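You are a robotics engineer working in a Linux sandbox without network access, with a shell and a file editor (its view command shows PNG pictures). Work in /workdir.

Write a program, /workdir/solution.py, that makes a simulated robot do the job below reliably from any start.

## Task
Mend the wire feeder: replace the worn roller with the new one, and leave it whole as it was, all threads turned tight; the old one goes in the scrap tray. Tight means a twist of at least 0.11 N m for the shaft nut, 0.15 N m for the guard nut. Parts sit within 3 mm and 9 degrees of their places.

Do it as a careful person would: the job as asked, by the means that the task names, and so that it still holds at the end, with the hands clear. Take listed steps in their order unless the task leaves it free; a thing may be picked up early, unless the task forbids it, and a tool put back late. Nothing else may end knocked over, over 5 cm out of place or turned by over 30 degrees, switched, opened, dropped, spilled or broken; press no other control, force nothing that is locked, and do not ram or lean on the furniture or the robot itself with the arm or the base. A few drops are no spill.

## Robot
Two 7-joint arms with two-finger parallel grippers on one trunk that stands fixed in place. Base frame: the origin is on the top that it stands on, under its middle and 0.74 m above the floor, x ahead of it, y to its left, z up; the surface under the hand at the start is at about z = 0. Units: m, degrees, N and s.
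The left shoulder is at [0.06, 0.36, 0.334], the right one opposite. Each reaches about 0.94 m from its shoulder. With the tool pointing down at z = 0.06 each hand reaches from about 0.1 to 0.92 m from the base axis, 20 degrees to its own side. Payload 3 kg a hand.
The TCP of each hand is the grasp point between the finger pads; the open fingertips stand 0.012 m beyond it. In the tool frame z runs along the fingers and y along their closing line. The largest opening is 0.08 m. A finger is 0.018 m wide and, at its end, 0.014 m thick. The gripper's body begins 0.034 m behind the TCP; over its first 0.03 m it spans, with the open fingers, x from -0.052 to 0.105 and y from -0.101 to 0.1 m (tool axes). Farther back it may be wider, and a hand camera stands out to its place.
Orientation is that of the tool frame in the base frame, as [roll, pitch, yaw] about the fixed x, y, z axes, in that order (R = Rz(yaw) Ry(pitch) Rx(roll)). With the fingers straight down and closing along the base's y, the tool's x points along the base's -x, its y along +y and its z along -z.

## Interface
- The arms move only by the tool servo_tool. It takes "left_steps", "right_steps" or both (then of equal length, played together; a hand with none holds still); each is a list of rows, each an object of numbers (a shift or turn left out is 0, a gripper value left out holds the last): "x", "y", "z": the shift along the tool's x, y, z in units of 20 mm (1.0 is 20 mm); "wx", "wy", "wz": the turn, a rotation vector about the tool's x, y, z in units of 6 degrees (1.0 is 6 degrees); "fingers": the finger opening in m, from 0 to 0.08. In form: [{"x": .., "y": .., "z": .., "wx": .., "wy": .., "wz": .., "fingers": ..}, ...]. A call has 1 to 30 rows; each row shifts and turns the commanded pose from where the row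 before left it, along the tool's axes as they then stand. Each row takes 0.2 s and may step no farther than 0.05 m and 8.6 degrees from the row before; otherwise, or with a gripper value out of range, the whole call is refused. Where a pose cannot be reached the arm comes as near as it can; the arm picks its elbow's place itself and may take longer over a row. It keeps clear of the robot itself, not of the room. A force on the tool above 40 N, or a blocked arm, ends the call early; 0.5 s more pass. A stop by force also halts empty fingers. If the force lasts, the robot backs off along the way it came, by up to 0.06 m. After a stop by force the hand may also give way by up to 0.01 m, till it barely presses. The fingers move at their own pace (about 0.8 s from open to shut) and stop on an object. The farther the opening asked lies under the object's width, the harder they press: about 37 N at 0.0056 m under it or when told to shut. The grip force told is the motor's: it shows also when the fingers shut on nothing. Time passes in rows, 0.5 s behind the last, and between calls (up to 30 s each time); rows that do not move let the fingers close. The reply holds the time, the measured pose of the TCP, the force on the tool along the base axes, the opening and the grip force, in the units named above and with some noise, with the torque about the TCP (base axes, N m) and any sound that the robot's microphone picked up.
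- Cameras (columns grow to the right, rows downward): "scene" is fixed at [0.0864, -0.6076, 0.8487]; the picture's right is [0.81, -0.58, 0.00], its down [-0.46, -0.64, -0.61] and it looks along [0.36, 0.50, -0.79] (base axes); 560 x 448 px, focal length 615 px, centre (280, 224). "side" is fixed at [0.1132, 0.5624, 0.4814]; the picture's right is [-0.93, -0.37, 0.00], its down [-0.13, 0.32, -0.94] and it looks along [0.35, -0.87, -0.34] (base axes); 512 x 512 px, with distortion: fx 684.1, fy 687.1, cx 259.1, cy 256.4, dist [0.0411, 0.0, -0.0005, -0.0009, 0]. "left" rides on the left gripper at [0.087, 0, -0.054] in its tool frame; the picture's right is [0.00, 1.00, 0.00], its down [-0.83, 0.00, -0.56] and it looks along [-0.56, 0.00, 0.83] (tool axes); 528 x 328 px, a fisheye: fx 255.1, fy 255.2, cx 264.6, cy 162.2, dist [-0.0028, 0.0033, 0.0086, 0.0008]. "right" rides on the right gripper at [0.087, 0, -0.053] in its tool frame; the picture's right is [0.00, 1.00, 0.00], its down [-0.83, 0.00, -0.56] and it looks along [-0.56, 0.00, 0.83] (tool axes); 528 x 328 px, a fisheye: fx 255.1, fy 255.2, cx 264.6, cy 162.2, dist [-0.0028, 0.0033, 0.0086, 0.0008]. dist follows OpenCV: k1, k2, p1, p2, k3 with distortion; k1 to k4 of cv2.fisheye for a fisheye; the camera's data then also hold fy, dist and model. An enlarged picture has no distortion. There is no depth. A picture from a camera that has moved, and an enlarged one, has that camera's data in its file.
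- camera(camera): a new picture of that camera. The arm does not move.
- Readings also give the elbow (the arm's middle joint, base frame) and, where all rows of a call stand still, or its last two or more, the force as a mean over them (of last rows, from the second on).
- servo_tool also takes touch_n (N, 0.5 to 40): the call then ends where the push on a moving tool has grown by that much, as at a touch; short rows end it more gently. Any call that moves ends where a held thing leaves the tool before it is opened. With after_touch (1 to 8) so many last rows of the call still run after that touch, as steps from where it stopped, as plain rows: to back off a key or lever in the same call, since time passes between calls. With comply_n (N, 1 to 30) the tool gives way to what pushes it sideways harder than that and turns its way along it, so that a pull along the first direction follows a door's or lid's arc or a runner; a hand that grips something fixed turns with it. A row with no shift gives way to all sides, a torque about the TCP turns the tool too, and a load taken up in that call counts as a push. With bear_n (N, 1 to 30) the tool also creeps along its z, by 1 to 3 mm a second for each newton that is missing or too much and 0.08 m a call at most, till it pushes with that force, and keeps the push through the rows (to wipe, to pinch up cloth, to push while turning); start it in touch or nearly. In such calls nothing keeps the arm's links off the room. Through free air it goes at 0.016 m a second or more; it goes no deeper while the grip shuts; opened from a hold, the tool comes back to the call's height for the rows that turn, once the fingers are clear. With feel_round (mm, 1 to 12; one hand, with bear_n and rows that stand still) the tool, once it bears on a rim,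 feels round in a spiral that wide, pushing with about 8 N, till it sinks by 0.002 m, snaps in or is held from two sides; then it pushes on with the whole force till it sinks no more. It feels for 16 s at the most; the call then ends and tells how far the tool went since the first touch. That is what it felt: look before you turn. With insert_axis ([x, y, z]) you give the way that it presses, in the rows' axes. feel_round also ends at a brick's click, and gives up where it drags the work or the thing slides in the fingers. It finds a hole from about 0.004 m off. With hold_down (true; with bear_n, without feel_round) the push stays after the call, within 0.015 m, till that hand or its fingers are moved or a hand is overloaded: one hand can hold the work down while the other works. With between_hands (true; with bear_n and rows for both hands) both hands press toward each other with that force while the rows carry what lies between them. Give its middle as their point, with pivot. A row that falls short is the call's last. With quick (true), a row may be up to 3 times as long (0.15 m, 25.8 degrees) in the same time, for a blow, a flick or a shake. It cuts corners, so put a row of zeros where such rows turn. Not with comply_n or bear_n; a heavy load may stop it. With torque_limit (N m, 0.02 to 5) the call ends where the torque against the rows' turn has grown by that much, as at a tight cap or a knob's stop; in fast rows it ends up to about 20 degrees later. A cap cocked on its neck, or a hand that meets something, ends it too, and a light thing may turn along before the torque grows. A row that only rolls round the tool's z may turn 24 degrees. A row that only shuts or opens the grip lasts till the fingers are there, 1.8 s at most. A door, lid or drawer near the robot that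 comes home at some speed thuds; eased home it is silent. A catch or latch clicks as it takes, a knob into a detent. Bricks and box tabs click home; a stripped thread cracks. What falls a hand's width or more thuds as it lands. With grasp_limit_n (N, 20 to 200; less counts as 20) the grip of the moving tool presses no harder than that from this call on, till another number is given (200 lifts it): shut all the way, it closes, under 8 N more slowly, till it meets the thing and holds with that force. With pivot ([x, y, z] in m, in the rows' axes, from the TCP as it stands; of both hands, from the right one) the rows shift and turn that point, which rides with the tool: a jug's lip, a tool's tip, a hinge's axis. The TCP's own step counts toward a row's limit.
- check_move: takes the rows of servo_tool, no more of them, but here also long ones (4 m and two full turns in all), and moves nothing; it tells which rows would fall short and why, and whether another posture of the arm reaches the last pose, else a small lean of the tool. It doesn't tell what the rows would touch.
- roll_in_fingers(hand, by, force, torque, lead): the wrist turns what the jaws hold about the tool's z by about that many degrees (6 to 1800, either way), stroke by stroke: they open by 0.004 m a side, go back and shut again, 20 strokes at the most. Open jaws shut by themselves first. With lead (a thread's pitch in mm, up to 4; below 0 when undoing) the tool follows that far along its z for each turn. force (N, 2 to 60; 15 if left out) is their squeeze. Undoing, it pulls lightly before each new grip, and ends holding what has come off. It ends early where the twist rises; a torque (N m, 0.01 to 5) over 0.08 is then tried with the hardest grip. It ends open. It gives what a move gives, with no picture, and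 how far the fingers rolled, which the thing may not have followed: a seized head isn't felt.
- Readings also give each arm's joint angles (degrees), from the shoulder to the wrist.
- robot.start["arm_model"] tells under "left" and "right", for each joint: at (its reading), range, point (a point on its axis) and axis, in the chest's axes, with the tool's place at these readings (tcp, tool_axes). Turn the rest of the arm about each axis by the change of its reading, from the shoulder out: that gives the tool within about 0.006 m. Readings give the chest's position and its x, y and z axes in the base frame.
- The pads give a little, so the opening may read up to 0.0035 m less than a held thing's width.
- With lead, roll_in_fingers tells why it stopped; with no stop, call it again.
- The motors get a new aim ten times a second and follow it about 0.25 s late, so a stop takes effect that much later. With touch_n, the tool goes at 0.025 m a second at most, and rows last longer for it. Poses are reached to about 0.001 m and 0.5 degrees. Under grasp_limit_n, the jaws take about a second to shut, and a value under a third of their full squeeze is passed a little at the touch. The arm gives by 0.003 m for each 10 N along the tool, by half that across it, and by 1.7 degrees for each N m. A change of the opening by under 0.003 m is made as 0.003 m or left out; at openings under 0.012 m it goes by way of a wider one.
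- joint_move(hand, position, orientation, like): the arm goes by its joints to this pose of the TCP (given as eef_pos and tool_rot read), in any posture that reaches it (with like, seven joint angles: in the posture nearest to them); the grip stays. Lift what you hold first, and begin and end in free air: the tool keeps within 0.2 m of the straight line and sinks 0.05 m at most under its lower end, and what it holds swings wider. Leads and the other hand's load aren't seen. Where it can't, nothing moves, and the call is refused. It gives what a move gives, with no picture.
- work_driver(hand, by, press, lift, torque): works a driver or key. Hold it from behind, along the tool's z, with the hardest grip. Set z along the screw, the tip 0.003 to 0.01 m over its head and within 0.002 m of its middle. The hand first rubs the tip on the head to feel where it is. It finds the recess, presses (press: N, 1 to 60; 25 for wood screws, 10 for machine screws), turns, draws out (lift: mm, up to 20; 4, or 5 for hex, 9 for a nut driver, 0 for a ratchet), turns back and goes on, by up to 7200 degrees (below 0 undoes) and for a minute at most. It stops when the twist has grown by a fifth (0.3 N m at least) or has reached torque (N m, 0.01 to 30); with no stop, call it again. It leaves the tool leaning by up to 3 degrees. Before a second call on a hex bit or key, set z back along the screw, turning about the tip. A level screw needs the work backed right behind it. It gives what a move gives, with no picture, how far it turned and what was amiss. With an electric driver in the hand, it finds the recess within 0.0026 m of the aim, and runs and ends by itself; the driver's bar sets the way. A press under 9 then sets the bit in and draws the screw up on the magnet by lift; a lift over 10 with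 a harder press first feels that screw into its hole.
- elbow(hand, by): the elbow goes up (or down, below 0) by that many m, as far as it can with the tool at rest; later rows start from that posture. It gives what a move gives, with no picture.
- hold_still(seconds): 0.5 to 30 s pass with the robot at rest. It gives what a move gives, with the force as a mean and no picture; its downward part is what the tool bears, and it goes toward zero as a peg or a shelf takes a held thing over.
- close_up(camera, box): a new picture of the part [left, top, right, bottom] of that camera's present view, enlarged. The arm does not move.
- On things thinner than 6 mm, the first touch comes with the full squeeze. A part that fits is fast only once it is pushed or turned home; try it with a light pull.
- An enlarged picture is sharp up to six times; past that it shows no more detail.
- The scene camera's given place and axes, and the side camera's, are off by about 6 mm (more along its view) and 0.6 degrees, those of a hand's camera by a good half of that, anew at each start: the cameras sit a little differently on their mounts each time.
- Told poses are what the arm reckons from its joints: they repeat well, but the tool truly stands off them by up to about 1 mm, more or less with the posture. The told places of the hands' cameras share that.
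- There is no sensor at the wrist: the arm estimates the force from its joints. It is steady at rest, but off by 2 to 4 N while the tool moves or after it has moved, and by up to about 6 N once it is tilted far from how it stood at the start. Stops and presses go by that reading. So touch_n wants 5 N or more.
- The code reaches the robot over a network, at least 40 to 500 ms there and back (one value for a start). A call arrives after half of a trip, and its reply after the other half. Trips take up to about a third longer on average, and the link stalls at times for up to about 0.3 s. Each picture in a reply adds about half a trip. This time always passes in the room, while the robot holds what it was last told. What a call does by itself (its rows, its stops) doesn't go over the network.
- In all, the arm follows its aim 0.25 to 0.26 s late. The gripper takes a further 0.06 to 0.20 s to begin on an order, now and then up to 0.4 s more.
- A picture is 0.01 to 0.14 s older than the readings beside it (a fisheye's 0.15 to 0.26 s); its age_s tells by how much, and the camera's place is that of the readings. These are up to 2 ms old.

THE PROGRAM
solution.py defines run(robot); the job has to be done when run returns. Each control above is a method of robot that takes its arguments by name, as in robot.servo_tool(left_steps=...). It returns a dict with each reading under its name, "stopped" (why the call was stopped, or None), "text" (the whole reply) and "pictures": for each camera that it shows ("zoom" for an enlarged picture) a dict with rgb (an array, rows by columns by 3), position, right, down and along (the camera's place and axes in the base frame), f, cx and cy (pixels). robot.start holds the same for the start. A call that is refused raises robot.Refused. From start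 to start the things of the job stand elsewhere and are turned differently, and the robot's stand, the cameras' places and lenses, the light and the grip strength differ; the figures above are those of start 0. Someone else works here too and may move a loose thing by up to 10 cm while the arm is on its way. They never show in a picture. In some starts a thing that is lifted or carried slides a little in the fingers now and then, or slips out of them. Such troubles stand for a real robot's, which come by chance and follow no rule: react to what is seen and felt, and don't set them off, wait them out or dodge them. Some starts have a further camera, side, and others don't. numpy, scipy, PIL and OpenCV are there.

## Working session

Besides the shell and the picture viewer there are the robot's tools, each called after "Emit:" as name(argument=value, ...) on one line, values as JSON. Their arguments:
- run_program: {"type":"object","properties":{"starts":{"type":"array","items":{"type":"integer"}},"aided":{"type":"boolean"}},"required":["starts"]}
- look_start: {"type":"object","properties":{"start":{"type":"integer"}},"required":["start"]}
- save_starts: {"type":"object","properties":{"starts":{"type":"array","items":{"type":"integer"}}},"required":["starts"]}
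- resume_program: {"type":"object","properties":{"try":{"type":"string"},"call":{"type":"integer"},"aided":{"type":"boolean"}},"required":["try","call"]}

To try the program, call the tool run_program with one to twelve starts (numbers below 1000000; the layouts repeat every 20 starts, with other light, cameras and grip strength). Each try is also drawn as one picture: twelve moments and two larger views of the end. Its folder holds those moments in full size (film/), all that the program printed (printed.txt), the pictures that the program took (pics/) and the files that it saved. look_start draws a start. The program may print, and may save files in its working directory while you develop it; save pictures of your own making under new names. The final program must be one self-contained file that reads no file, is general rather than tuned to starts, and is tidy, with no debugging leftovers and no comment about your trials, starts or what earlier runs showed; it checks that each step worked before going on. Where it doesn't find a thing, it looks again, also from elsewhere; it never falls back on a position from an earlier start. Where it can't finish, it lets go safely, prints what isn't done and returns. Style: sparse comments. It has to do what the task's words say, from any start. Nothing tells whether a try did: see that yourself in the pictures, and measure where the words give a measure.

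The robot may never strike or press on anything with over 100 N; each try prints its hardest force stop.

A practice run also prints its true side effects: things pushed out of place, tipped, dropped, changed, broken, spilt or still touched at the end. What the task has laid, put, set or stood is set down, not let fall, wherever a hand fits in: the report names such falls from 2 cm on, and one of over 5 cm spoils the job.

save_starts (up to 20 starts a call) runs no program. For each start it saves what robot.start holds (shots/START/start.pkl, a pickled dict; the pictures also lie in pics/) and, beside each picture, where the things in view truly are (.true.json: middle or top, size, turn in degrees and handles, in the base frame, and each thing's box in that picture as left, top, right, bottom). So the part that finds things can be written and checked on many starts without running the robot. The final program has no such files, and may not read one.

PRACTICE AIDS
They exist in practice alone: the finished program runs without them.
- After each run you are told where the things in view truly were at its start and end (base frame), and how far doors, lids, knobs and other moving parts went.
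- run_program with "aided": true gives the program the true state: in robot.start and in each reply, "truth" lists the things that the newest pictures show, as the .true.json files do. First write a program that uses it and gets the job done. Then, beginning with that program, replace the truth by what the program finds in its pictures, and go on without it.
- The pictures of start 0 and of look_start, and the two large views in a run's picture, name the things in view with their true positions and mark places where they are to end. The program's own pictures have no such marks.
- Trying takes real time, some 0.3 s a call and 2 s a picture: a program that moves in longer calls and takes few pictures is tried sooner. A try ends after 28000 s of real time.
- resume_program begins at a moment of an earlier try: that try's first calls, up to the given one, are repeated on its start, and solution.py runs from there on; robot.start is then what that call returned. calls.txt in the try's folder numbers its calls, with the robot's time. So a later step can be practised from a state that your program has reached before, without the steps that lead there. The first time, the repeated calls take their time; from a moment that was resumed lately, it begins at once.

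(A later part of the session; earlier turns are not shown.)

```bash
cd /workdir; sed -n 283,422p dev/g_job.py
```

```text
        grips = sorted((grip for grip in self.grasps(part) if tilt_of(grip[2]) > 160), key=lambda grip: grip[0])
        hands = [p + hand_shape(opening) @ R.T for _, p, R, opening in grips[:24]]
        for way, length in product(range(0, 360, 15), (0.015, 0.03, 0.06, 0.09)):
            travel = turn('z', room.yaw + way)[:, 0] * length
            swept, end = points + np.linspace(0.005 / length, 1, 12)[:, None, None] * travel, centre + travel
            if (under(swept) > swept[..., 2] + 0.003).any() or on_map(room.table, end) < part.radius + 0.02:
                continue
            near, far = (under(grid(end, half, half / 12, 0)) - low for half in (part.radius + 0.018, 0.105))
            falls = under(end + travel * 0.012 / length) < low - 0.012
            freed = any(room.gap(hand + travel, prisms) > 0.003 for hand in hands)
            moves.append((40 * np.mean(near > 0.004) + 20 * np.mean(far > 0.04) + 10 * length + 20 * falls - 10 * freed, travel))
        moves.sort(key=lambda move: move[0])
        for yaw, pitch in product(range(0, 360, 30), (0, 20, -20)):
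            R = facing(room.yaw + yaw, pitch)
            hand = hand_shape(0.0) @ R.T
            tip = hand[hand[:, 2] < hand[:, 2].min() + 0.001].mean(0)
            for (cost, travel), aside in product(moves[:8], (0, 0.005)):
                p = top - tip + travel * aside / np.linalg.norm(travel)
                if all(room.gap(p + k * travel + hand, prisms) > 0.001 for k in (0, 0.5, 1)):
                    options.append((cost + abs(pitch) / 10 + 200 * aside, p, R, 0.0, travel))
        return options

    def drag(self, arm, part):
        """Moves a part out of a place where the jaws can't get round it; tells whether it could try."""
        plan = 0.28 < apart(part.p, arm.base) < 0.79 and self.choose(arm, self.drags(part), part)
        if not plan:
            return False
        p, R, opening, travel = plan
        self.tried.append((p, R))
        arm.hover(p, R, fingers=opening)
        if not arm.creep(p[2] + 0.008, step=0.004, touch=8) and arm.creep(p[2] - 0.006, step=0.001):
            arm.go(arm.aim_p + travel, R, step=0.003, bear_n=4)
            arm.sync()
        arm.rise()
        self.search(part)
        return True

    def close_on(self, arm, part):
        arm.grip()
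        if not arm.holds(part):
            return False
        p, R = part.p + arm.R[:, 1] * ((arm.p - part.middle()) @ arm.R[:, 1]), part.R
        if len(part.solids) == 1 and R[:, 2] @ arm.R[:, 2] > 0:
            p, R = p + R[:, 2] * part.height, R @ turn('x', 180)
        part.offset, part.twist = arm.R.T @ (p - arm.p), arm.R.T @ R
        part.state, arm.load = 'held', part
        return True

    def pick(self, arm, part):
        """Takes a loose part, following it if it's moved meanwhile; tells whether it was taken."""
        plan = self.choose(self.use(arm), self.grasps(part), part)
        if plan is None:
            if self.drag(arm, part):
                return False
            raise OutOfReach(f'the {part.name} is out of reach')
        p, R, opening = plan
        arm.hover(p, R, fingers=opening)
        if part.stands():
            was, turned = part.p, heading(part.R)
            if arm.white is None:
                self.balance(arm, [arm.look()])
            self.inspect(arm, part, was, 0.012)
            if apart(part.p, was) > 0.006 or abs(wrap(heading(part.R) - turned, part.period)) > 2.5:
                return False
            p = p + part.p - was
        way = UP - R[:, 1] * R[2, 1]
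        arm.go(p + way * (0.038 if part.stands() else 0.06), R, step=0.02)
        checked = any(np.linalg.norm(p - q) < 0.006 for q, _ in self.tried)
        if checked or not (part.stands() or part is self.yoke) or self.still_there(arm, part):
            arm.creep(p[2], step=0.004, touch=8, way=way)
            if arm.p[2] < p[2] + 0.003 and self.close_on(arm, part):
                if self.room.off_feeder(p) < 0:
                    self.draw_up(arm, part)
                return True
            arm.grip(opening)
        self.tried.append((p, R))
        arm.creep(p[2] + 0.038, step=0.005, touch=15, way=way)
        self.search(part)
        return False

    def set_down(self, arm, part, plan, shove=None):
        """Lets the held part go once it rests where planned; tells whether it did."""
        p, R, opening = plan
        if not arm.carry(p, R) or not arm.go(at(p, min(arm.aim_p[2], p[2] + 0.04)), R, step=0.02):
            return False
        if arm.creep(p[2] + 0.012, step=0.005, touch=8) or not arm.creep(p[2] - 0.008, step=0.001):
            return False
        if shove is not None:
            arm.go(arm.aim_p + UP * 0.001)
            arm.go(arm.aim_p + shove, step=0.001, touch_n=8)
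            arm.creep(arm.p[2] - 0.003, step=0.001)
        part.lay(arm.p + arm.R @ part.offset, arm.R @ part.twist)
        arm.grip(opening)
        arm.rise()
        if tilt_of(part.R) < 5 and (shove is not None or not part.recline):
            part.lay(at(part.p, self.room.floor(part.p)), turn('z', heading(part.R)))
        else:
            self.search(part)
        return True

    def resting(self, part, spot, R):
        """The TCP's place when the held part rests on a spot."""
        turned = R @ part.twist
        return at(spot, self.room.floor(spot) + part.lift(turned)) - R @ part.offset

    def put_down(self, arm, part, options):
        for _ in range(4):
            plan = self.choose(arm, options, part)
            if plan is None or self.set_down(arm, part, plan):
                return plan is not None
            options = [option for option in options if apart(option[1], plan[0]) > 0.02]
        return False

    def park(self, arm, part, *others):
        if not (self.prop_up(arm, part) or self.lay_down(arm, part) if part.recline else self.stand_down(arm, part, others)):
            raise Stuck(f'there is no room to set the {part.name} down')

    def stand_down(self, arm, part, others):
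        """Sets the held part on the table, as nearly upright as the hand can lean; tells whether it did."""
        best, spots = pitch_of(part.twist.T), self.room.free_spots({arm, *others}, part)
        for pitch in sorted({np.clip(best, *np.multiply(LEANS, k)) for k in (1, 0.7, 0.4, 0)}, key=lambda a: abs(a - best)):
            options = []
            for (rank, (spot, yaw)), a in product(enumerate(spots), part.sides or range(-180, 180, 15)):
                R = facing(yaw + a, pitch)
                cost = abs(arm.wrist_for(spot, R) - arm.wrist_for(arm.p, arm.R)) / 180 + 20 * rank
                options.append((cost, self.resting(part, spot, R), R, min(part.width + 0.012, 0.08)))
            if self.put_down(arm, part, options):
                return True
        return False

    def lay_down(self, arm, part):
        """Lays a part that reclines where the next grip can lean far toward its top, tipped over if it lay otherwise."""
        room, prisms, options = self.room, self.room.prisms(part), []
        spots = MAP[::7, ::7].reshape(-1, 3) + UP * 0.022
        free = np.minimum(room.clearance(spots, part), room.off_feeder(spots)) > 0.044
        spots = spots[free & (apart(spots, room.shaft) < 0.33) & (spots[:, 0] > 0.12)]
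        ease = [[min(12, *(self.hardship(self.left, spot, facing(yaw, lean), 0.08, prisms) + (42 - lean) / 3 for lean in (42, 32)))
                 for spot in spots] for yaw in range(0, 360, 30)] + 30 * np.maximum(0.175 - spots[:, 0], 0) + 5 * apart(spots, arm.p)
        for pitch, k in product((-35, -25, -12, 0, 16, 32, 48), range(12)):
            R = facing(30 * k, pitch)
```

```bash
cd /workdir; cat dev/a_head.py dev/b_view.py dev/d_part.py
```

```text
"""Replaces the wire feeder's worn roller. The left hand works; the right one helps where it can't reach."""
import heapq
from contextlib import suppress
from functools import cached_property, lru_cache
from itertools import product

import cv2
import numpy as np
from scipy.ndimage import distance_transform_edt, gaussian_filter1d
from scipy.optimize import least_squares
from scipy.spatial import ConvexHull
from scipy.spatial.transform import Rotation

DOWN = np.diag([-1.0, 1.0, -1.0])
UP = np.array([0.0, 0.0, 1.0])
EYE = np.array([0.087, 0.0, -0.0535])
GAZE = np.array([-0.5613, 0.0, 0.8276])
PINCH = 0.006
TRAVEL = 0.17
LOW = 0.024
LEANS = (-28, 48)
YOKE_SLANT = -12
GRIP = 40
STROKE = 240
PULL = 0.004
THREAD = 0.006
LEAD = 0.001

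WORK = (0.35, -0.15)
CELL = 0.004
SHIFTS = ((0, 0, 0), (0.03, -0.06, 0.04), (0.0, 0.07, 0.04))
OVERVIEWS = (((0.22, -0.15, 0.33), 0), ((0.33, 0.0, 0.33), -90), ((0.38, -0.15, 0.33), -180))
REST = {'left': ((0.40, 0.36, 0.42), -90), 'right': ((0.30, -0.62, 0.38), 0)}
TRAY = (0.055, 0.045)

# The feeder's measures, from the foot of its shaft, with y toward the spool.
DECK = 0.0453
CASE = ((0.012, 0.0555), (0.0635, 0.1335))
PLATE = ((0.012, -0.0049), (0.0496, 0.0645))
SPOOL = (0.012, 0.13)
WALL = -0.0515
GATE = WALL - 0.03
FITTINGS = [  # centre, half sides, rounding, top
    (CASE[0], (0.011, 0.155), 0.0, 0.008),
    (SPOOL, (0, 0), 0.049, 0.091), (SPOOL, (0, 0), 0.016, 0.107),
    ((0, 0), (0, 0), 0.009, 0.049), ((0, 0), (0.004, 0.004), 0.0, 0.063), ((0, 0), (0, 0), 0.003, 0.083),
    ((0, -0.048), (0, 0), 0.003, 0.111), ((0, 0.048), (0, 0), 0.003, 0.104)]
for way in (-1, 1):
    FITTINGS += [((0, 0.048 * way), (0, 0), 0.006, 0.095), ((0.035, 0.026 * way), (0, 0), 0.003, 0.063),
                 ((0.0195, 0.058 * way), (0.006, 0.005), 0.0, 0.063), ((0.0195, 0.036 * way), (0, 0.018), 0.002, 0.059)]


class Slipped(Exception):
    """The part isn't in the fingers."""


class Stuck(Exception):
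    """A step can't be done."""


class OutOfReach(Stuck):
    """A step can't be done with this arm."""


def turn(axis, deg):
    return Rotation.from_euler(axis, deg, degrees=True).as_matrix()


def facing(yaw, pitch=0.0):
    """Tool pointing down; a pitch above 0 lifts the camera's side."""
    return turn('z', yaw) @ turn('y', pitch) @ DOWN


def wrap(a, period=360.0):
    return (a + period / 2) % period - period / 2


def heading(R):
    return wrap(np.degrees(np.arctan2(R[1, 1], R[0, 1])) - 90)


def pitch_of(R):
    return np.degrees(np.arctan2(R[2, 0], -R[2, 2]))


def tilt_of(R):
    return np.degrees(np.arccos(np.clip(R[2, 2], -1, 1)))


def angle(A, B):
    return np.degrees(Rotation.from_matrix(A.T @ B).magnitude())


def at(p, z):
    return np.array([p[0], p[1], z], float)


def apart(a, b):
    return np.linalg.norm(np.asarray(a)[..., :2] - np.asarray(b)[:2], axis=-1)


def ramp(v, lo, hi):
    return np.clip((v - lo) / (hi - lo), 0, 1)


def grid(centre, half, res, z):
    t = np.arange(-round(half / res), round(half / res) + 1) * res
    return np.stack(np.broadcast_arrays(centre[0] + t[:, None], centre[1] + t, z), -1)


def slab(points, centre, half, yaw=0.0):
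    """Level distance to a rectangle, below 0 inside it."""
    c, s = np.cos(np.radians(yaw)), np.sin(np.radians(yaw))
    x, y = points[..., 0] - centre[0], points[..., 1] - centre[1]
    u, v = np.abs(c * x + s * y) - half[0], np.abs(c * y - s * x) - half[1]
    return np.hypot(np.maximum(u, 0), np.maximum(v, 0)) + np.minimum(np.maximum(u, v), 0)


def sphere(n):
    """Directions spread evenly."""
    k = np.arange(n)
    z = 1 - (2 * k + 1) / n
    return np.c_[np.sqrt(1 - z * z)[:, None] * np.c_[np.cos(2.39996 * k), np.sin(2.39996 * k)], z].astype(np.float32)


MAP = grid(WORK, 0.5, CELL, 0.0)
SIGHTS = sphere(300)


def on_map(layer, points, corner=MAP[0, 0], res=CELL):
    cell = np.clip(((points[..., :2] - corner[:2]) / res + 0.5).astype(int), 0, len(layer) - 1)
    return layer[cell[..., 0], cell[..., 1]]


def tones(rgb):
    """Redness, blueness and brightness of colours that are given against the table's."""
    r, g, b = np.moveaxis(rgb + 0.03, -1, 0)
    return np.log(r / g), np.log(b / g), rgb.mean(-1)


class View:
    """A hand camera's picture; fix is the camera's shift and turn on its mount, in tool axes."""

    def __init__(self, pic, tool, opening, fix, white):
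        self.pic, self.tool, self.opening = pic, tool, opening
        self.rgb = (pic['rgb'] / white).astype(np.float32)
        self.mount(fix)

    def mount(self, fix):
        told = np.array([self.pic['right'], self.pic['down'], self.pic['along']]).T
        self.p = np.array(self.pic['position']) + self.tool @ fix[:3]
        self.R = Rotation.from_rotvec(self.tool @ fix[3:]).as_matrix() @ told

    def project(self, points):
        pic = self.pic
        x, y, z = np.moveaxis((points - self.p) @ self.R, -1, 0)
        if pic.get('model') == 'fisheye':
            r = np.hypot(x, y) + 1e-9
            a = np.minimum(np.arctan2(r, z), 1.3)
            k = a * np.polyval([*pic['dist'][::-1], 1], a * a) / r
        else:
            k = 1 / np.maximum(z, 1e-3)
        return np.stack([pic['cx'] + pic['f'] * k * x, pic['cy'] + pic.get('fy', pic['f']) * k * y], -1)

    def behind_hand(self, points):
        d = (points - self.p) @ self.tool
        hidden = d @ GAZE < 0.52 * np.linalg.norm(d, axis=-1)
        for x in (0.011, -0.011):
            k = (x - EYE[0]) / np.minimum(d[..., 0], -1e-6)
            y, z = np.abs(k * d[..., 1]) - self.opening / 2, EYE[2] + k * d[..., 2]
            hidden |= (z < 0.016) & (y > -0.003) & (y < 0.035) | (z < -0.026)
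        return hidden

    def sample(self, points):
        """The colours at a grid of points, and which of the points are in sight."""
        uv = self.project(points).astype(np.float32)
        h, w = self.rgb.shape[:2]
        seen = (uv > 1).all(-1) & (uv < [w - 2, h - 2]).all(-1) & ~self.behind_hand(points)
        return cv2.remap(self.rgb, uv, None, cv2.INTER_LINEAR), seen

    def trace(self, points, normals, reach, tone):
        """Where the tone rises most steeply along each normal, and by how much it does."""
        t = np.linspace(-reach, reach, 61)
        rgb, seen = self.sample(points[:, None] + t[:, None] * normals[:, None])
        rise = gaussian_filter1d(tone(rgb), 2.0, axis=1, order=1, mode='nearest')
        row, k = np.arange(len(points)), rise[:, 1:-1].argmax(1) + 1
        a, b, c = rise[row, k - 1], rise[row, k], rise[row, k + 1]
        shift = t[k] + (t[1] - t[0]) * np.clip((c - a) / (2 * (2 * b - a - c) + 1e-9), -1, 1)
        return points + shift[:, None] * normals, 5 * b * seen.all(1)

    @cached_property
    def slopes(self):
        """The picture's slopes down and across, without those of soft shadows, in tenths of its grain."""
        image = self.rgb @ np.float32([[1 / 3, 0.4, 0.25], [1 / 3, -0.4, 0.25], [1 / 3, 0, -0.5]])
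        fine, broad = (np.array(np.gradient(cv2.GaussianBlur(image, (0, 0), s), axis=(0, 1))) for s in (1.3, 5.2))
        slope = np.hypot(*fine) + 1e-9
        crisp = np.maximum(slope - 0.7 * np.hypot(*broad), 0)
        grain = max(np.percentile(slope.max(-1), 30), 0.001)
        return np.take_along_axis(fine * crisp / slope, crisp.argmax(-1)[None, ..., None], -1)[..., 0] * 10 / grain

    @cached_property
    def edges(self):
        """How many pixels it is to the nearest edge, for each of eight directions."""
        dy, dx = self.slopes
        edge = cv2.Canny(dx.astype(np.int16), dy.astype(np.int16), 22, 40, L2gradient=True) > 0
        way = np.degrees(np.arctan2(dx, -dy))
        far = np.float32([distance_transform_edt(~edge | (np.abs(wrap(way - 22.5 * k, 180)) > 22)) for k in range(8)])
        far[:, [0, -1]] = far[:, :, [0, -1]] = 1000
        return far

    def misses(self, part, feet, turns):
        """For each of many poses, how far the points of the part's outline lie from edges that run their way."""
        A = (turns.transpose(0, 2, 1) @ self.R).astype(np.float32)
        b = ((feet - self.p) @ self.R).astype(np.float32)[:, None]
        points, tangents = part.outlines[:, (-(A * b).sum(-1) @ SIGHTS.T).argmax(1)] @ A
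        points += b
        depth, f = points[..., 2], np.float32(self.pic['f'])
        x, y = points[..., 0] / depth, points[..., 1] / depth
        way = np.arctan2(tangents[..., 1] - y * tangents[..., 2], tangents[..., 0] - x * tangents[..., 2])
        u = np.clip((f * x + (self.pic['cx'] + 0.5)).astype(int), 0, self.rgb.shape[1] - 1)
        v = np.clip((f * y + (self.pic['cy'] + 0.5)).astype(int), 0, self.rgb.shape[0] - 1)
        return self.edges[(way * (8 / np.pi) + 8.5).astype(int) % 8, v, u] * depth / f


def drum(radius, lo, hi, x=0.0, y=0.0):
    a = np.radians(np.arange(0, 360, 15))
    return np.array([(x + radius * np.cos(k), y + radius * np.sin(k), z) for k in a for z in (lo, hi)])


def block(x, y, lo, hi):
    return np.array([(i, j, z) for i, j in ((x, y), (-x, y), (-x, -y), (x, -y)) for z in (lo, hi)])


class Part:
    """A part and where it is. Its frame stands at its foot, it's pinched at its waist, and left alone it reclines."""

    def __init__(self, name, solids, tone, width, waist, seat, tip, period=1, plan=None, tight=None, clear=(), recline=0):
        self.name, self.tone, self.width, self.waist = name, tone, width, waist
        self.opaque, self.solids = solids, [*solids, *clear]
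        self.seat, self.tip, self.period, self.plan, self.tight = np.array(seat, float), tip, period, plan, tight
        self.points, self.recline = np.concatenate(self.solids), recline
        self.height = self.points[:, 2].max()
        self.radius = apart(self.points, (0, 0)).max()
        self.reach = np.linalg.norm(np.concatenate(solids), axis=1).max()
        self.hand_yaw = 180 if plan and width > plan[1] else -90
        self.sides = plan and (self.hand_yaw, self.hand_yaw + 180)
        self.state, self.p, self.R = 'seated', None, np.eye(3)
        self.offset = self.twist = None

    def lift(self, R):
        """How far the foot lies over the lowest point."""
        return 0.0 if R[2, 2] > 0.999 else -(self.points @ R[2]).min()

    def middle(self):
        return self.p + self.R[:, 2] * self.waist

    def lay(self, p, R):
        """Notes a loose part's pose; one that's alike at both ends is taken with its upper end as its top."""
        if len(self.solids) == 1 and R[2, 2] < 0:
            p, R = p + R[:, 2] * self.height, R @ turn('x', 180)
        self.state, self.p, self.R = 'loose', p, R

    def stands(self):
        return self.state == 'loose' and not self.recline and self.R[2, 2] > 0.99999 and self.p[2] < 0.005

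    @cached_property
    def wires(self):
        """Points along all edges, their tangents, and the outward normals of those on a drum's side."""
        out = []
        for solid in self.solids:
            for i, a in enumerate(solid):
                for b, side in ((solid[i - 2], False), (solid[i - 1], True))[:1 + i % 2]:
                    n = int(np.ceil(np.linalg.norm(b - a) / 0.002))
                    radial = at(a - solid.mean(0), 0) * (side and len(solid) > 8)
                    out += [(a + (k + 0.5) * (b - a) / n, (b - a) / n, radial / (apart(radial, (0, 0)) + 1e-9)) for k in range(n)]
        return np.array(out).transpose(1, 0, 2)

    @cached_property
    def outlines(self):
        """For each of the SIGHTS, points and tangents spread evenly over the edges that show."""
        points, tangents, normals = self.wires
        hulls = [ConvexHull(solid).equations for solid in self.opaque]
        out = []
        for d in SIGHTS:
            shows = np.abs(normals @ d) <= 0.131 * apart(d, (0, 0))
            for faces in hulls:
                rate = faces[:, :3] @ d + 1e-9
                t = -(points @ faces[:, :3].T + faces[:, 3] + 0.0002) / rate
                shows &= t[:, rate > 0].min(1) < np.maximum(t[:, rate < 0].max(1), 0)
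            length = np.cumsum(shows * np.linalg.norm(np.cross(tangents, d), axis=1))
            k = np.searchsorted(length, (np.arange(48) + 0.5) / 48 * length[-1])
            out.append((points[k], tangents[k]))
        return np.float32(out).swapaxes(0, 1)


def make_parts():
    roller = [drum(0.019, 0, 0.016)]
    yoke = [block(0.015, 0.035, 0.023, 0.031), drum(0.01, 0.007, 0.016, 0.002),
            drum(0.0055, 0, 0.023, 0.008, 0.026), drum(0.0055, 0, 0.023, 0.008, -0.026)]
    return (
        Part('guard nut', [drum(0.0068, 0, 0.007), drum(0.0118, 0.007, 0.019)], yellow, 0.0235, 0.0138,
             (0, -0.048, 0.099), 0.111, tight=0.15),
        Part('guard', [block(0.007, 0.014, 0.004, 0.022)], black, 0.0133, 0.015,
             (0, 0, 0.095), 0.111, 180, (0.028, 0.06), clear=[block(0.028, 0.06, 0, 0.004)]),
        Part('yoke', yoke, steel, 0.0693, 0.029, (0.027, 0, 0.045), 0.069, 180, (0.015, 0.035), recline=58),
        Part('shaft nut', [drum(0.0068, 0, 0.006), drum(0.0113, 0.006, 0.018)], crimson, 0.0226, 0.013,
             (0, 0, 0.073), 0.083, tight=0.11),
        Part('collar', [drum(0.0078, 0, 0.008)], black, 0.0148, 0.0075, (0, 0, 0.065), 0.083),
        Part('worn roller', roller, rust, 0.0374, 0.013, (0, 0, 0.049), 0.083),
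        Part('new roller', roller, steel, 0.0374, 0.013, (0, 0, 0.049), 0.083, 90))


def panel(x0, x1, y, depth, step=0.006):
    xs, ys = (np.linspace(a, b, int(np.ceil((b - a) / step)) + 1) for a, b in ((x0, x1), (-y, y)))
    return np.array([(i, j, -depth) for i in xs for j in ys])


PALM = np.concatenate([
    panel(-0.024, 0.024, 0.102, 0.034), panel(-0.031, 0.031, 0.102, 0.04, 0.009), panel(-0.035, 0.035, 0.102, 0.058, 0.011),
    panel(-0.036, 0.036, 0.102, 0.078, 0.012), panel(-0.036, 0.036, 0.102, 0.1, 0.012),
    panel(-0.055, 0, 0.021, 0.045), panel(0.073, 0.108, 0.019, 0.051), panel(-0.055, 0.11, 0.021, 0.066, 0.011),
    *(drum(0.055 + 0.012 * (depth > 0.15), -depth, -depth - 0.012) for depth in np.arange(0.1, 0.26, 0.024))])


@lru_cache
def hand_shape(opening):
    fingers = [(x, way * (opening / 2 + k * np.interp(depth, (0.008, 0.034), (0.0145, 0.027))), -depth)
               for depth in np.arange(-0.012, 0.034, 0.0075) for x in np.linspace(-0.009, 0.009, 5)
               for k in (0, 0.25, 0.5, 0.75, 1) for way in (-1, 1)]
    return np.concatenate([fingers, PALM])
```

```bash
cd /workdir; cat dev/e_arm.py dev/f_room.py dev/y_drop.py
```

```text
def rows_of(poses):
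    rows = []
    for (a, A), (b, B) in zip(poses, poses[1:]):
        shift, spin = A.T @ (b - a) / 0.02, Rotation.from_matrix(A.T @ B).as_rotvec(degrees=True) / 6
        rows.append(dict(zip(('x', 'y', 'z', 'wx', 'wy', 'wz'), map(float, [*shift, *spin]))))
    return rows


class Arm:
    def __init__(self, robot, side, room):
        self.robot, self.side, self.room = robot, side, room
        model = robot.start['arm_model'][side]
        chest = np.array(robot.start['chest axes']).T
        self.base = np.array(robot.start['chest position']) + chest @ model['point'][0]
        room.robot_body.append((self.base, (0, 0), 0, 0.1, 0.4))
        self.wrist_middle = np.mean(model['range'][6])
        self.shoulder_sense = np.sign((chest @ model['axis'][0])[2])
        self.wrist_sense = np.sign((chest @ model['axis'][6])[2])
        self.lens = robot.start['pictures'][side]
        self.fix, self.white, self.load = np.zeros(6), None, None
        self.read(robot.start)
        self.sync()

    def read(self, reply):
        get = lambda name: np.array(reply[self.side + '_' + name], float)
        self.stopped = reply['stopped']
        self.p, self.R = get('eef_pos'), turn('xyz', get('tool_rot'))
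        self.force, self.torque = get('ft_force'), get('wrist_torque')
        self.width, self.q = float(get('grip_width')), get('joint angles')

    def sync(self):
        self.aim_p, self.aim_R = self.p.copy(), self.R.copy()

    def bearing(self, p):
        return np.degrees(np.arctan2(p[1] - self.base[1], p[0] - self.base[0]))

    def wrist_for(self, p, R):
        """The last joint's angle at a pose, with the elbow up."""
        return self.wrist_middle + wrap(self.wrist_sense * (heading(R) - self.bearing(p)) - self.wrist_middle)

    def easy_yaw(self, p):
        return self.bearing(p) + self.wrist_sense * self.wrist_middle

    def course(self, start, end, step, rate):
        """Poses along a straight line, turning the way that the wrist has room for."""
        (p0, R0), (p, R) = start, end
        swing = wrap(heading(R) - heading(R0))
        if abs(swing) > 45:
            wrist = self.wrist_sense * (self.wrist_for(p, R) - self.wrist_for(p0, R0))
            swing += 360 * round((wrist + wrap(self.bearing(p) - self.bearing(p0)) - swing) / 360)
        rest = Rotation.from_matrix(R0.T @ turn('z', -swing) @ R).as_rotvec()
        whole = abs(swing) + np.degrees(np.linalg.norm(rest))
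        n = int(max(1, np.ceil(np.linalg.norm(p - p0) / step), np.ceil(whole / rate)))
        return [(p0 + (p - p0) * k, turn('z', swing * k) @ R0 @ Rotation.from_rotvec(rest * k).as_matrix())
                for k in np.linspace(0, 1, n + 1)]

    def reaches(self, *poses):
        way = [(self.aim_p, self.aim_R), *poses]
        rows = [row for a, b in zip(way, way[1:]) for row in rows_of(self.course(a, b, 0.15, 40))]
        return 'fall short' not in self.robot.check_move(**{self.side + '_steps': rows})['text']

    def servo(self, rows, **how):
        self.read(self.robot.servo_tool(**{self.side + '_steps': rows}, **how))
        if self.stopped:
            self.sync()
        self.check_load()

    def check_load(self):
        part = self.load
        if part and not self.holds(part):
            part.state, part.p, part.R = 'lost', self.p + self.R @ part.offset, self.R @ part.twist
            self.sync()
            self.grip(part.width + 0.008)
            raise Slipped(part)

    def holds(self, part):
        return abs(self.width - part.width) < 0.003

    def go(self, p, R=None, step=0.04, fingers=None, **how):
        end = np.array(p, float), self.aim_R if R is None else R
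        return self.follow(self.course((self.aim_p, self.aim_R), end, step, 8.0), fingers, **how)

    def follow(self, poses, fingers=None, **how):
        """Tells whether the hand got to the last of the poses."""
        rows, (p, R) = rows_of(poses), poses[-1]
        if fingers is not None:
            rows[0]['fingers'] = float(fingers)
        for i in range(0, len(rows), 30):
            self.servo(rows[i:i + 30], **how)
            if self.stopped:
                return False
        if np.linalg.norm(self.p - p) > 0.006 or angle(self.R, R) > 3:
            self.sync()
            return False
        # Half of what a free move misses by is taken for drift of the commanded pose.
        trust = 0.0 if how else 0.5
        self.aim_p = p + trust * (self.p - p)
        self.aim_R = R @ Rotation.from_rotvec(trust * Rotation.from_matrix(R.T @ self.R).as_rotvec()).as_matrix()
        return True

    def creep(self, z, step=0.002, touch=5, way=UP):
        """Down or up to a height or to a touch; tells whether it touched. Only a touch that repeats counts."""
        sense = np.sign(z - self.p[2])
        for _ in range(8):
            was = self.p[2]
            if self.go(self.aim_p + way * (z - self.aim_p[2]) / way[2], step=step, touch_n=touch):
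                return False
            if sense * (self.p[2] - was) < 0.0008:
                break
            step = min(step, 0.002)
        return True

    def rise(self, z=TRAVEL):
        if self.p[2] < z - 0.005:
            self.go(at(self.aim_p, z), step=0.02)

    def detour(self, a, b):
        """A corner that keeps the way between two places off the arm's own base, where that's needed."""
        if apart(a, b) < 0.15 or apart(np.linspace(a, b, 20)[4:-4], self.base).min() > 0.3:
            return []
        return [self.base + turn('z', (self.bearing(a) + self.bearing(b)) / 2) @ [0.39, 0, 0]]

    def hover(self, p, R, fingers=None):
        """Over a place by way of free air, with the elbow up."""
        corners = [*self.detour(self.p, p), p]
        z = self.room.headroom(self.p, *corners)
        self.rise(z)
        there = all(self.go(at(q, max(p[2], z)), R, fingers=fingers) for q in corners)
        if not there or abs(self.q[2]) > 35:
            self.rise(z + 0.05)
            there = self.swing_to(at(p, max(p[2], z + 0.05)), R) or there
        return there and (self.aim_p[2] < max(p[2], TRAVEL) + 0.003 or self.go(at(p, max(p[2], TRAVEL)), R))

    def carry(self, p, R):
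        """Takes the load over a place, no higher than the things on the way call for."""
        part, z = self.load, self.aim_p[2]
        corners = self.room.gates(self.p, p) or self.detour(self.p, p)
        corners = np.array([at(q, z) for q in (self.aim_p, *corners, p)])
        marks = np.cumsum([0, *np.linalg.norm(np.diff(corners, axis=0), axis=1)])
        turns = [S for _, S in self.course((corners[0], self.aim_R), (corners[-1], R), 0.002, 2.0)]
        s = np.linspace(0, marks[-1], len(turns))
        way = np.transpose([np.interp(s, marks, c) for c in corners.T])
        body = np.concatenate([part.wires[0, ::2] * [k, k, 1] for k in (1, 0.66, 0.33)])
        shape = np.r_[hand_shape(part.width), part.offset + body @ part.twist.T]
        points = way[:, None] + shape @ np.swapaxes(turns, 1, 2)
        need = (on_map(self.room.airspace(), points) - points[..., 2]).max(1)
        need[[0, -1]] = np.maximum(need[[0, -1]], (0, p[2] - z))
        way[:, 2] += (need - 1.5 * np.abs(s[:, None] - s)).max(1)
        if way[:, 2].max() > max(TRAVEL + 0.02, p[2], z) + 0.001:
            return self.hover(p, R)
        poses = self.course((self.aim_p, self.aim_R), (way[0], self.aim_R), 0.015, 8.0)
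        for k, (q, S) in enumerate(zip(way, turns)):
            if k == len(way) - 1 or np.linalg.norm(q - poses[-1][0]) > 0.013 or angle(S, poses[-1][1]) > 6:
                poses.append((q, S))
        if not self.follow(poses):
            return self.hover(p, R)
        if abs(self.q[2]) > 35:
            with suppress(self.robot.Refused):
                self.read(self.robot.elbow(hand=self.side, by=0.2))
            self.check_load()
        return True

    def swing_to(self, p, R):
        like = [self.shoulder_sense * self.bearing(p), 15, 0, 125, 0, 35, self.wrist_for(p, R)]
        try:
            self.read(self.robot.joint_move(
                hand=self.side, position=p.tolist(), like=[float(a) for a in like],
                orientation=Rotation.from_matrix(R).as_euler('xyz', degrees=True).tolist()))
        except self.robot.Refused:
            return False
        self.sync()
        self.check_load()
        return self.go(p, R)

    def grip(self, opening=0.0):
        if opening:
            self.load = None
        self.servo([{'fingers': float(min(opening, 0.08))}], grasp_limit_n=GRIP)

    def roll(self, by, push=0.0):
        """Pushes along the tool, then turns it clockwise as seen from above."""
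        n = int(abs(by) // 24 + 1)
        self.aim_p, self.aim_R = self.aim_p + push * self.aim_R[:, 2], self.aim_R @ turn('z', by)
        self.servo([{'z': push / 0.02}] * bool(push) + [{'wz': float(by) / n / 6}] * n)

    def wind(self, phase, push=0.0):
        """Rolls to a heading that is counted from the middle of the wrist's range."""
        self.roll(wrap(heading(self.aim_R) - self.easy_yaw(self.p)) - phase, push)

    def wait(self, seconds):
        self.read(self.robot.hold_still(seconds=seconds))
        self.check_load()

    def look(self, target=None, radius=None):
        """A new picture, enlarged around a target where one is given."""
        self.wait(0.5)
        if target is None:
            pic = self.robot.camera(camera=self.side)['pictures'][self.side]
        else:
            d = self.R.T @ (target - self.p) - EYE
            x, y, z = d[1], d @ np.cross(GAZE, [0, 1, 0]), d @ GAZE
            k = self.lens['f'] * np.arctan2(np.hypot(x, y), z) / max(np.hypot(x, y), 1e-9)
            h, w = self.lens['rgb'].shape[:2]
            half = np.clip(self.lens['f'] * np.arctan(radius / np.linalg.norm(d)), 44, h / 2 - 1)
            u, v = np.clip([self.lens['cx'] + k * x, self.lens['cy'] + k * y], half, [w - half, h - half])
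            box = [float(a) for a in (u - half, v - half, u + half, v + half)]
            pic = self.robot.close_up(camera=self.side, box=box)['pictures']['zoom']
        return View(pic, self.R, self.width, self.fix, np.ones(3) if self.white is None else self.white)

    def stand_by(self):
        p, yaw = REST[self.side]
        p, R = np.array(p), facing(yaw)
        if np.linalg.norm(self.p - p) > 0.01:
            self.hover(p, R)


class Room:
    """What is known to stand where, as upright prisms and a map of the rest."""

    def __init__(self, parts):
        self.parts = parts
        self.robot_body = [((0, 0), (0, 0), 0, 0.06, 1.0)]
        self.skyline = np.full(MAP.shape[:2], TRAVEL)
        self.shaft = self.yaw = self.tray = self.tray_yaw = self.table = self.unknown = None

    def on_feeder(self, p):
        return self.shaft + turn('z', self.yaw) @ np.r_[p, 0][:3]

    def off_feeder(self, points):
        return slab(points, self.on_feeder(CASE[0]), CASE[1], self.yaw)

    def hides(self, eye, points):
        """Whether the feeder stands between an eye and the points."""
        crossing = lambda z: points + (eye - points) * (z - points[..., 2:]) / (eye[2] - points[..., 2:])
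        spool = [apart(crossing(z), self.on_feeder(SPOOL)) < 0.055 for z in (0.07, 0.091)]
        return (self.off_feeder(crossing(DECK)) < 0) | spool[0] | spool[1]

    def off_tray(self, points):
        return slab(points, self.tray, TRAY, self.tray_yaw)

    def chart(self, bare):
        """Whatever hides the table is taken to rise steeply from its outline."""
        known = (self.off_feeder(MAP) < 0.03) | (self.off_tray(MAP) < 0.025)
        other = cv2.morphologyEx((~bare & ~known).astype(np.uint8), cv2.MORPH_OPEN, np.ones((15, 15), np.uint8)) > 0
        self.table = distance_transform_edt(~other) * CELL
        beyond_edge = MAP[..., 1] < np.percentile(MAP[bare][:, 1], 0.5)
        self.unknown = np.minimum(1.85 * CELL * distance_transform_edt(other & ~beyond_edge), 0.28)
        widen = lambda r: cv2.dilate(self.unknown, cv2.getStructuringElement(cv2.MORPH_ELLIPSE, (2 * int(r / CELL) + 1,) * 2))
        self.skyline = np.maximum(TRAVEL, np.maximum(widen(0.125) - 0.02, widen(0.06) + 0.04))

    def headroom(self, *corners):
        """The height at which the hand can travel and turn along a way."""
        return on_map(self.skyline, np.linspace(corners[:-1], corners[1:], 30)).max()

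    def gates(self, a, b):
        """Corners that take a load the short way on or off the feeder, over the open side of its deck."""
        corners = []
        for p, q in ((a, b), (b, a)):
            x, y, _ = (p - self.shaft) @ turn('z', self.yaw)
            beyond = (q - self.shaft) @ turn('z', self.yaw)[:, 0] > CASE[0][0] + CASE[1][0]
            if self.off_feeder(p) < 0 < self.off_feeder(q) and x < 0.035 and not beyond:
                corners.append(self.on_feeder((GATE, y)))
        return corners

    def prisms(self, skip):
        out = [(self.on_feeder(c), half, self.yaw, r, top) for c, half, r, top in FITTINGS] + self.robot_body
        out.append((self.tray, TRAY, self.tray_yaw, 0.0, 0.002))
        for k in range(4):
            yaw, (a, b) = self.tray_yaw + 90 * k, TRAY[::-1] if k % 2 else TRAY
            out.append((self.tray + turn('z', yaw) @ [a - 0.0015, 0, 0], (0.0015, b), yaw, 0.0, 0.031))
        for part in self.parts:
            if part is skip or part.state in ('held', 'lost'):
                continue
            for solid in part.solids:
                points = part.p + solid @ part.R.T
                centre, sides, yaw = cv2.minAreaRect(np.float32(points[:, :2] * 1000))
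                half = np.array(sides) / 2000
                r = half.min() * (len(solid) > 8 and abs(part.R[2, 2]) > 0.9)
                out.append((np.array(centre) / 1000, half - r, yaw, r, points[:, 2].max()))
        return out

    def relief(self, points, skip, margin):
        """The height of whatever stands within a margin of each point."""
        top = DECK * (self.off_feeder(points) < margin)
        for c, half, yaw, r, z in self.prisms(skip):
            top = np.maximum(top, z * (slab(points, c, half, yaw) < r + margin))
        return top

    def airspace(self):
        """A map of how low a carried part may pass."""
        unknown = cv2.dilate(self.unknown, np.ones((7, 7)))
        return np.maximum(np.maximum(self.relief(MAP, None, 0.013), unknown), LOW) + 0.008

    def gap(self, points, prisms):
        """How near the points come to anything; a level floor may be neared more closely."""
        z = points[:, 2]
        gaps = [5 * z, np.maximum(self.off_feeder(points), 5 * (z - DECK))]
        height = on_map(self.unknown, points)
        gaps.append(np.where(height > 0, (z - height) / 2, 1))
        gaps += [np.maximum(slab(points, c, half, yaw) - r, z - top) for c, half, yaw, r, top in prisms]
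        return min(g.min() for g in gaps)

    def floor(self, p):
        return DECK if self.off_feeder(p) < 0 else 0.004 if self.off_tray(p) < 0 else 0.0

    def clearance(self, points, skip):
        """Level distance to the nearest thing that stands on the table, the feeder's case aside."""
        gaps = [slab(points, c, half, yaw) - r for c, half, yaw, r, _ in self.prisms(skip)[len(FITTINGS):]]
        return np.min([on_map(self.table, points), *gaps], axis=0)

    def free_spots(self, arms, part):
        """Places on the bare table to set a part down, with its heading there, the best first."""
        free = np.minimum(self.table, self.off_feeder(MAP))
        for c, half, yaw, r, _ in self.prisms(part):
            free = np.minimum(free, slab(MAP, c, half, yaw) - r)
        points = MAP[::2, ::2].reshape(-1, 3)
        over = lambda v: np.maximum(v, 0)
        way = np.linspace(self.on_feeder((GATE, 0)), points, 12)
        cost = 0.12 * apart(points, self.shaft) + over(0.02 - self.off_feeder(way)).max(0)
        cost += 0.5 * over(0.012 - on_map(free, way)).max(0)
        cost += sum(over(apart(points, arm.base) - 0.62) + over(0.33 - apart(points, arm.base)) for arm in arms)
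        cost += sum(over(r + 0.13 - apart(points, c)) for c, _, _, r, _ in self.robot_body) + over(0.175 - points[:, 0])
        found = []
        for yaw in (self.yaw, self.yaw + 90) if part.plan else (self.yaw,):
            width, length = part.plan or (part.radius, part.radius)
            spine = points + np.linspace(-1, 1, 3)[:, None, None] * (turn('z', yaw) @ [0, length - width, 0])
            space = on_map(free, spine).min(0) - width + 0.012 * bool(part.plan)
            total = cost + 2 * over(0.04 - space) + over(0.09 - self.off_feeder(spine).min(0))
            total[space < 0.018] = np.inf
            for _ in range(8):
                k = total.argmin()
                if np.isfinite(total[k]):
                    found.append((total[k], points[k], yaw))
                total[apart(points, points[k]) < 0.025] = np.inf
        return [spot[1:] for spot in sorted(found, key=lambda spot: spot[0])]


# ---- development: injected drops
FUSE = dict(t=None, z=None, part=None, left=2, p=0.6, only=['yoke'], rng=None)
_servo = Arm.servo
def servo(self, rows, **how):
    F = FUSE
    if F['rng'] is None: F['rng'] = np.random.default_rng(int(SPY.start['pictures']['scene']['rgb'].sum()) if 'scene' in SPY.start['pictures'] else 0)
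    if not self.load:
        if F['part'] == self.side: F['part'] = None
    elif F['part'] != self.side and 'z' in rows[-1] and 'x' in rows[-1]:
        F['part'], F['z'] = self.side, self.p[2]
        ok = F['left'] > 0 and (F['only'] is None or self.load.name in F['only']) and F['rng'].random() < F['p']
        F['t'] = F['rng'].uniform(0.3, 9.0 if self.load.name == 'yoke' else 4.5) if ok else None
    if self.load and F['t'] is not None and F['part'] == self.side and 'bear_n' not in how:
        z = self.p[2]
        for k, r in enumerate(rows):
            z += self.R[2] @ [r.get(a, 0) * 0.02 for a in 'xyz']
            if z > F['z'] + 0.012: F['z'] = -1
            if F['z'] < 0: F['t'] -= 0.2
            if F['t'] < 0:
                F['t'] = None; F['left'] -= 1
                rows = [dict(r) for r in rows[:k + 2]]
                rows[k]['fingers'] = min(0.08, self.width + 0.004)
                self.read(self.robot.servo_tool(**{self.side + '_steps': rows}))
                self.sync(); P('INJECT', self.load.name, mm(self.p)); print('inj', end=' ')
                return _servo(self, [{'fingers': 0.0}], grasp_limit_n=GRIP)
        if F['z'] < 0: F['t'] -= 0.6
    return _servo(self, rows, **how)
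Arm.servo = servo
```

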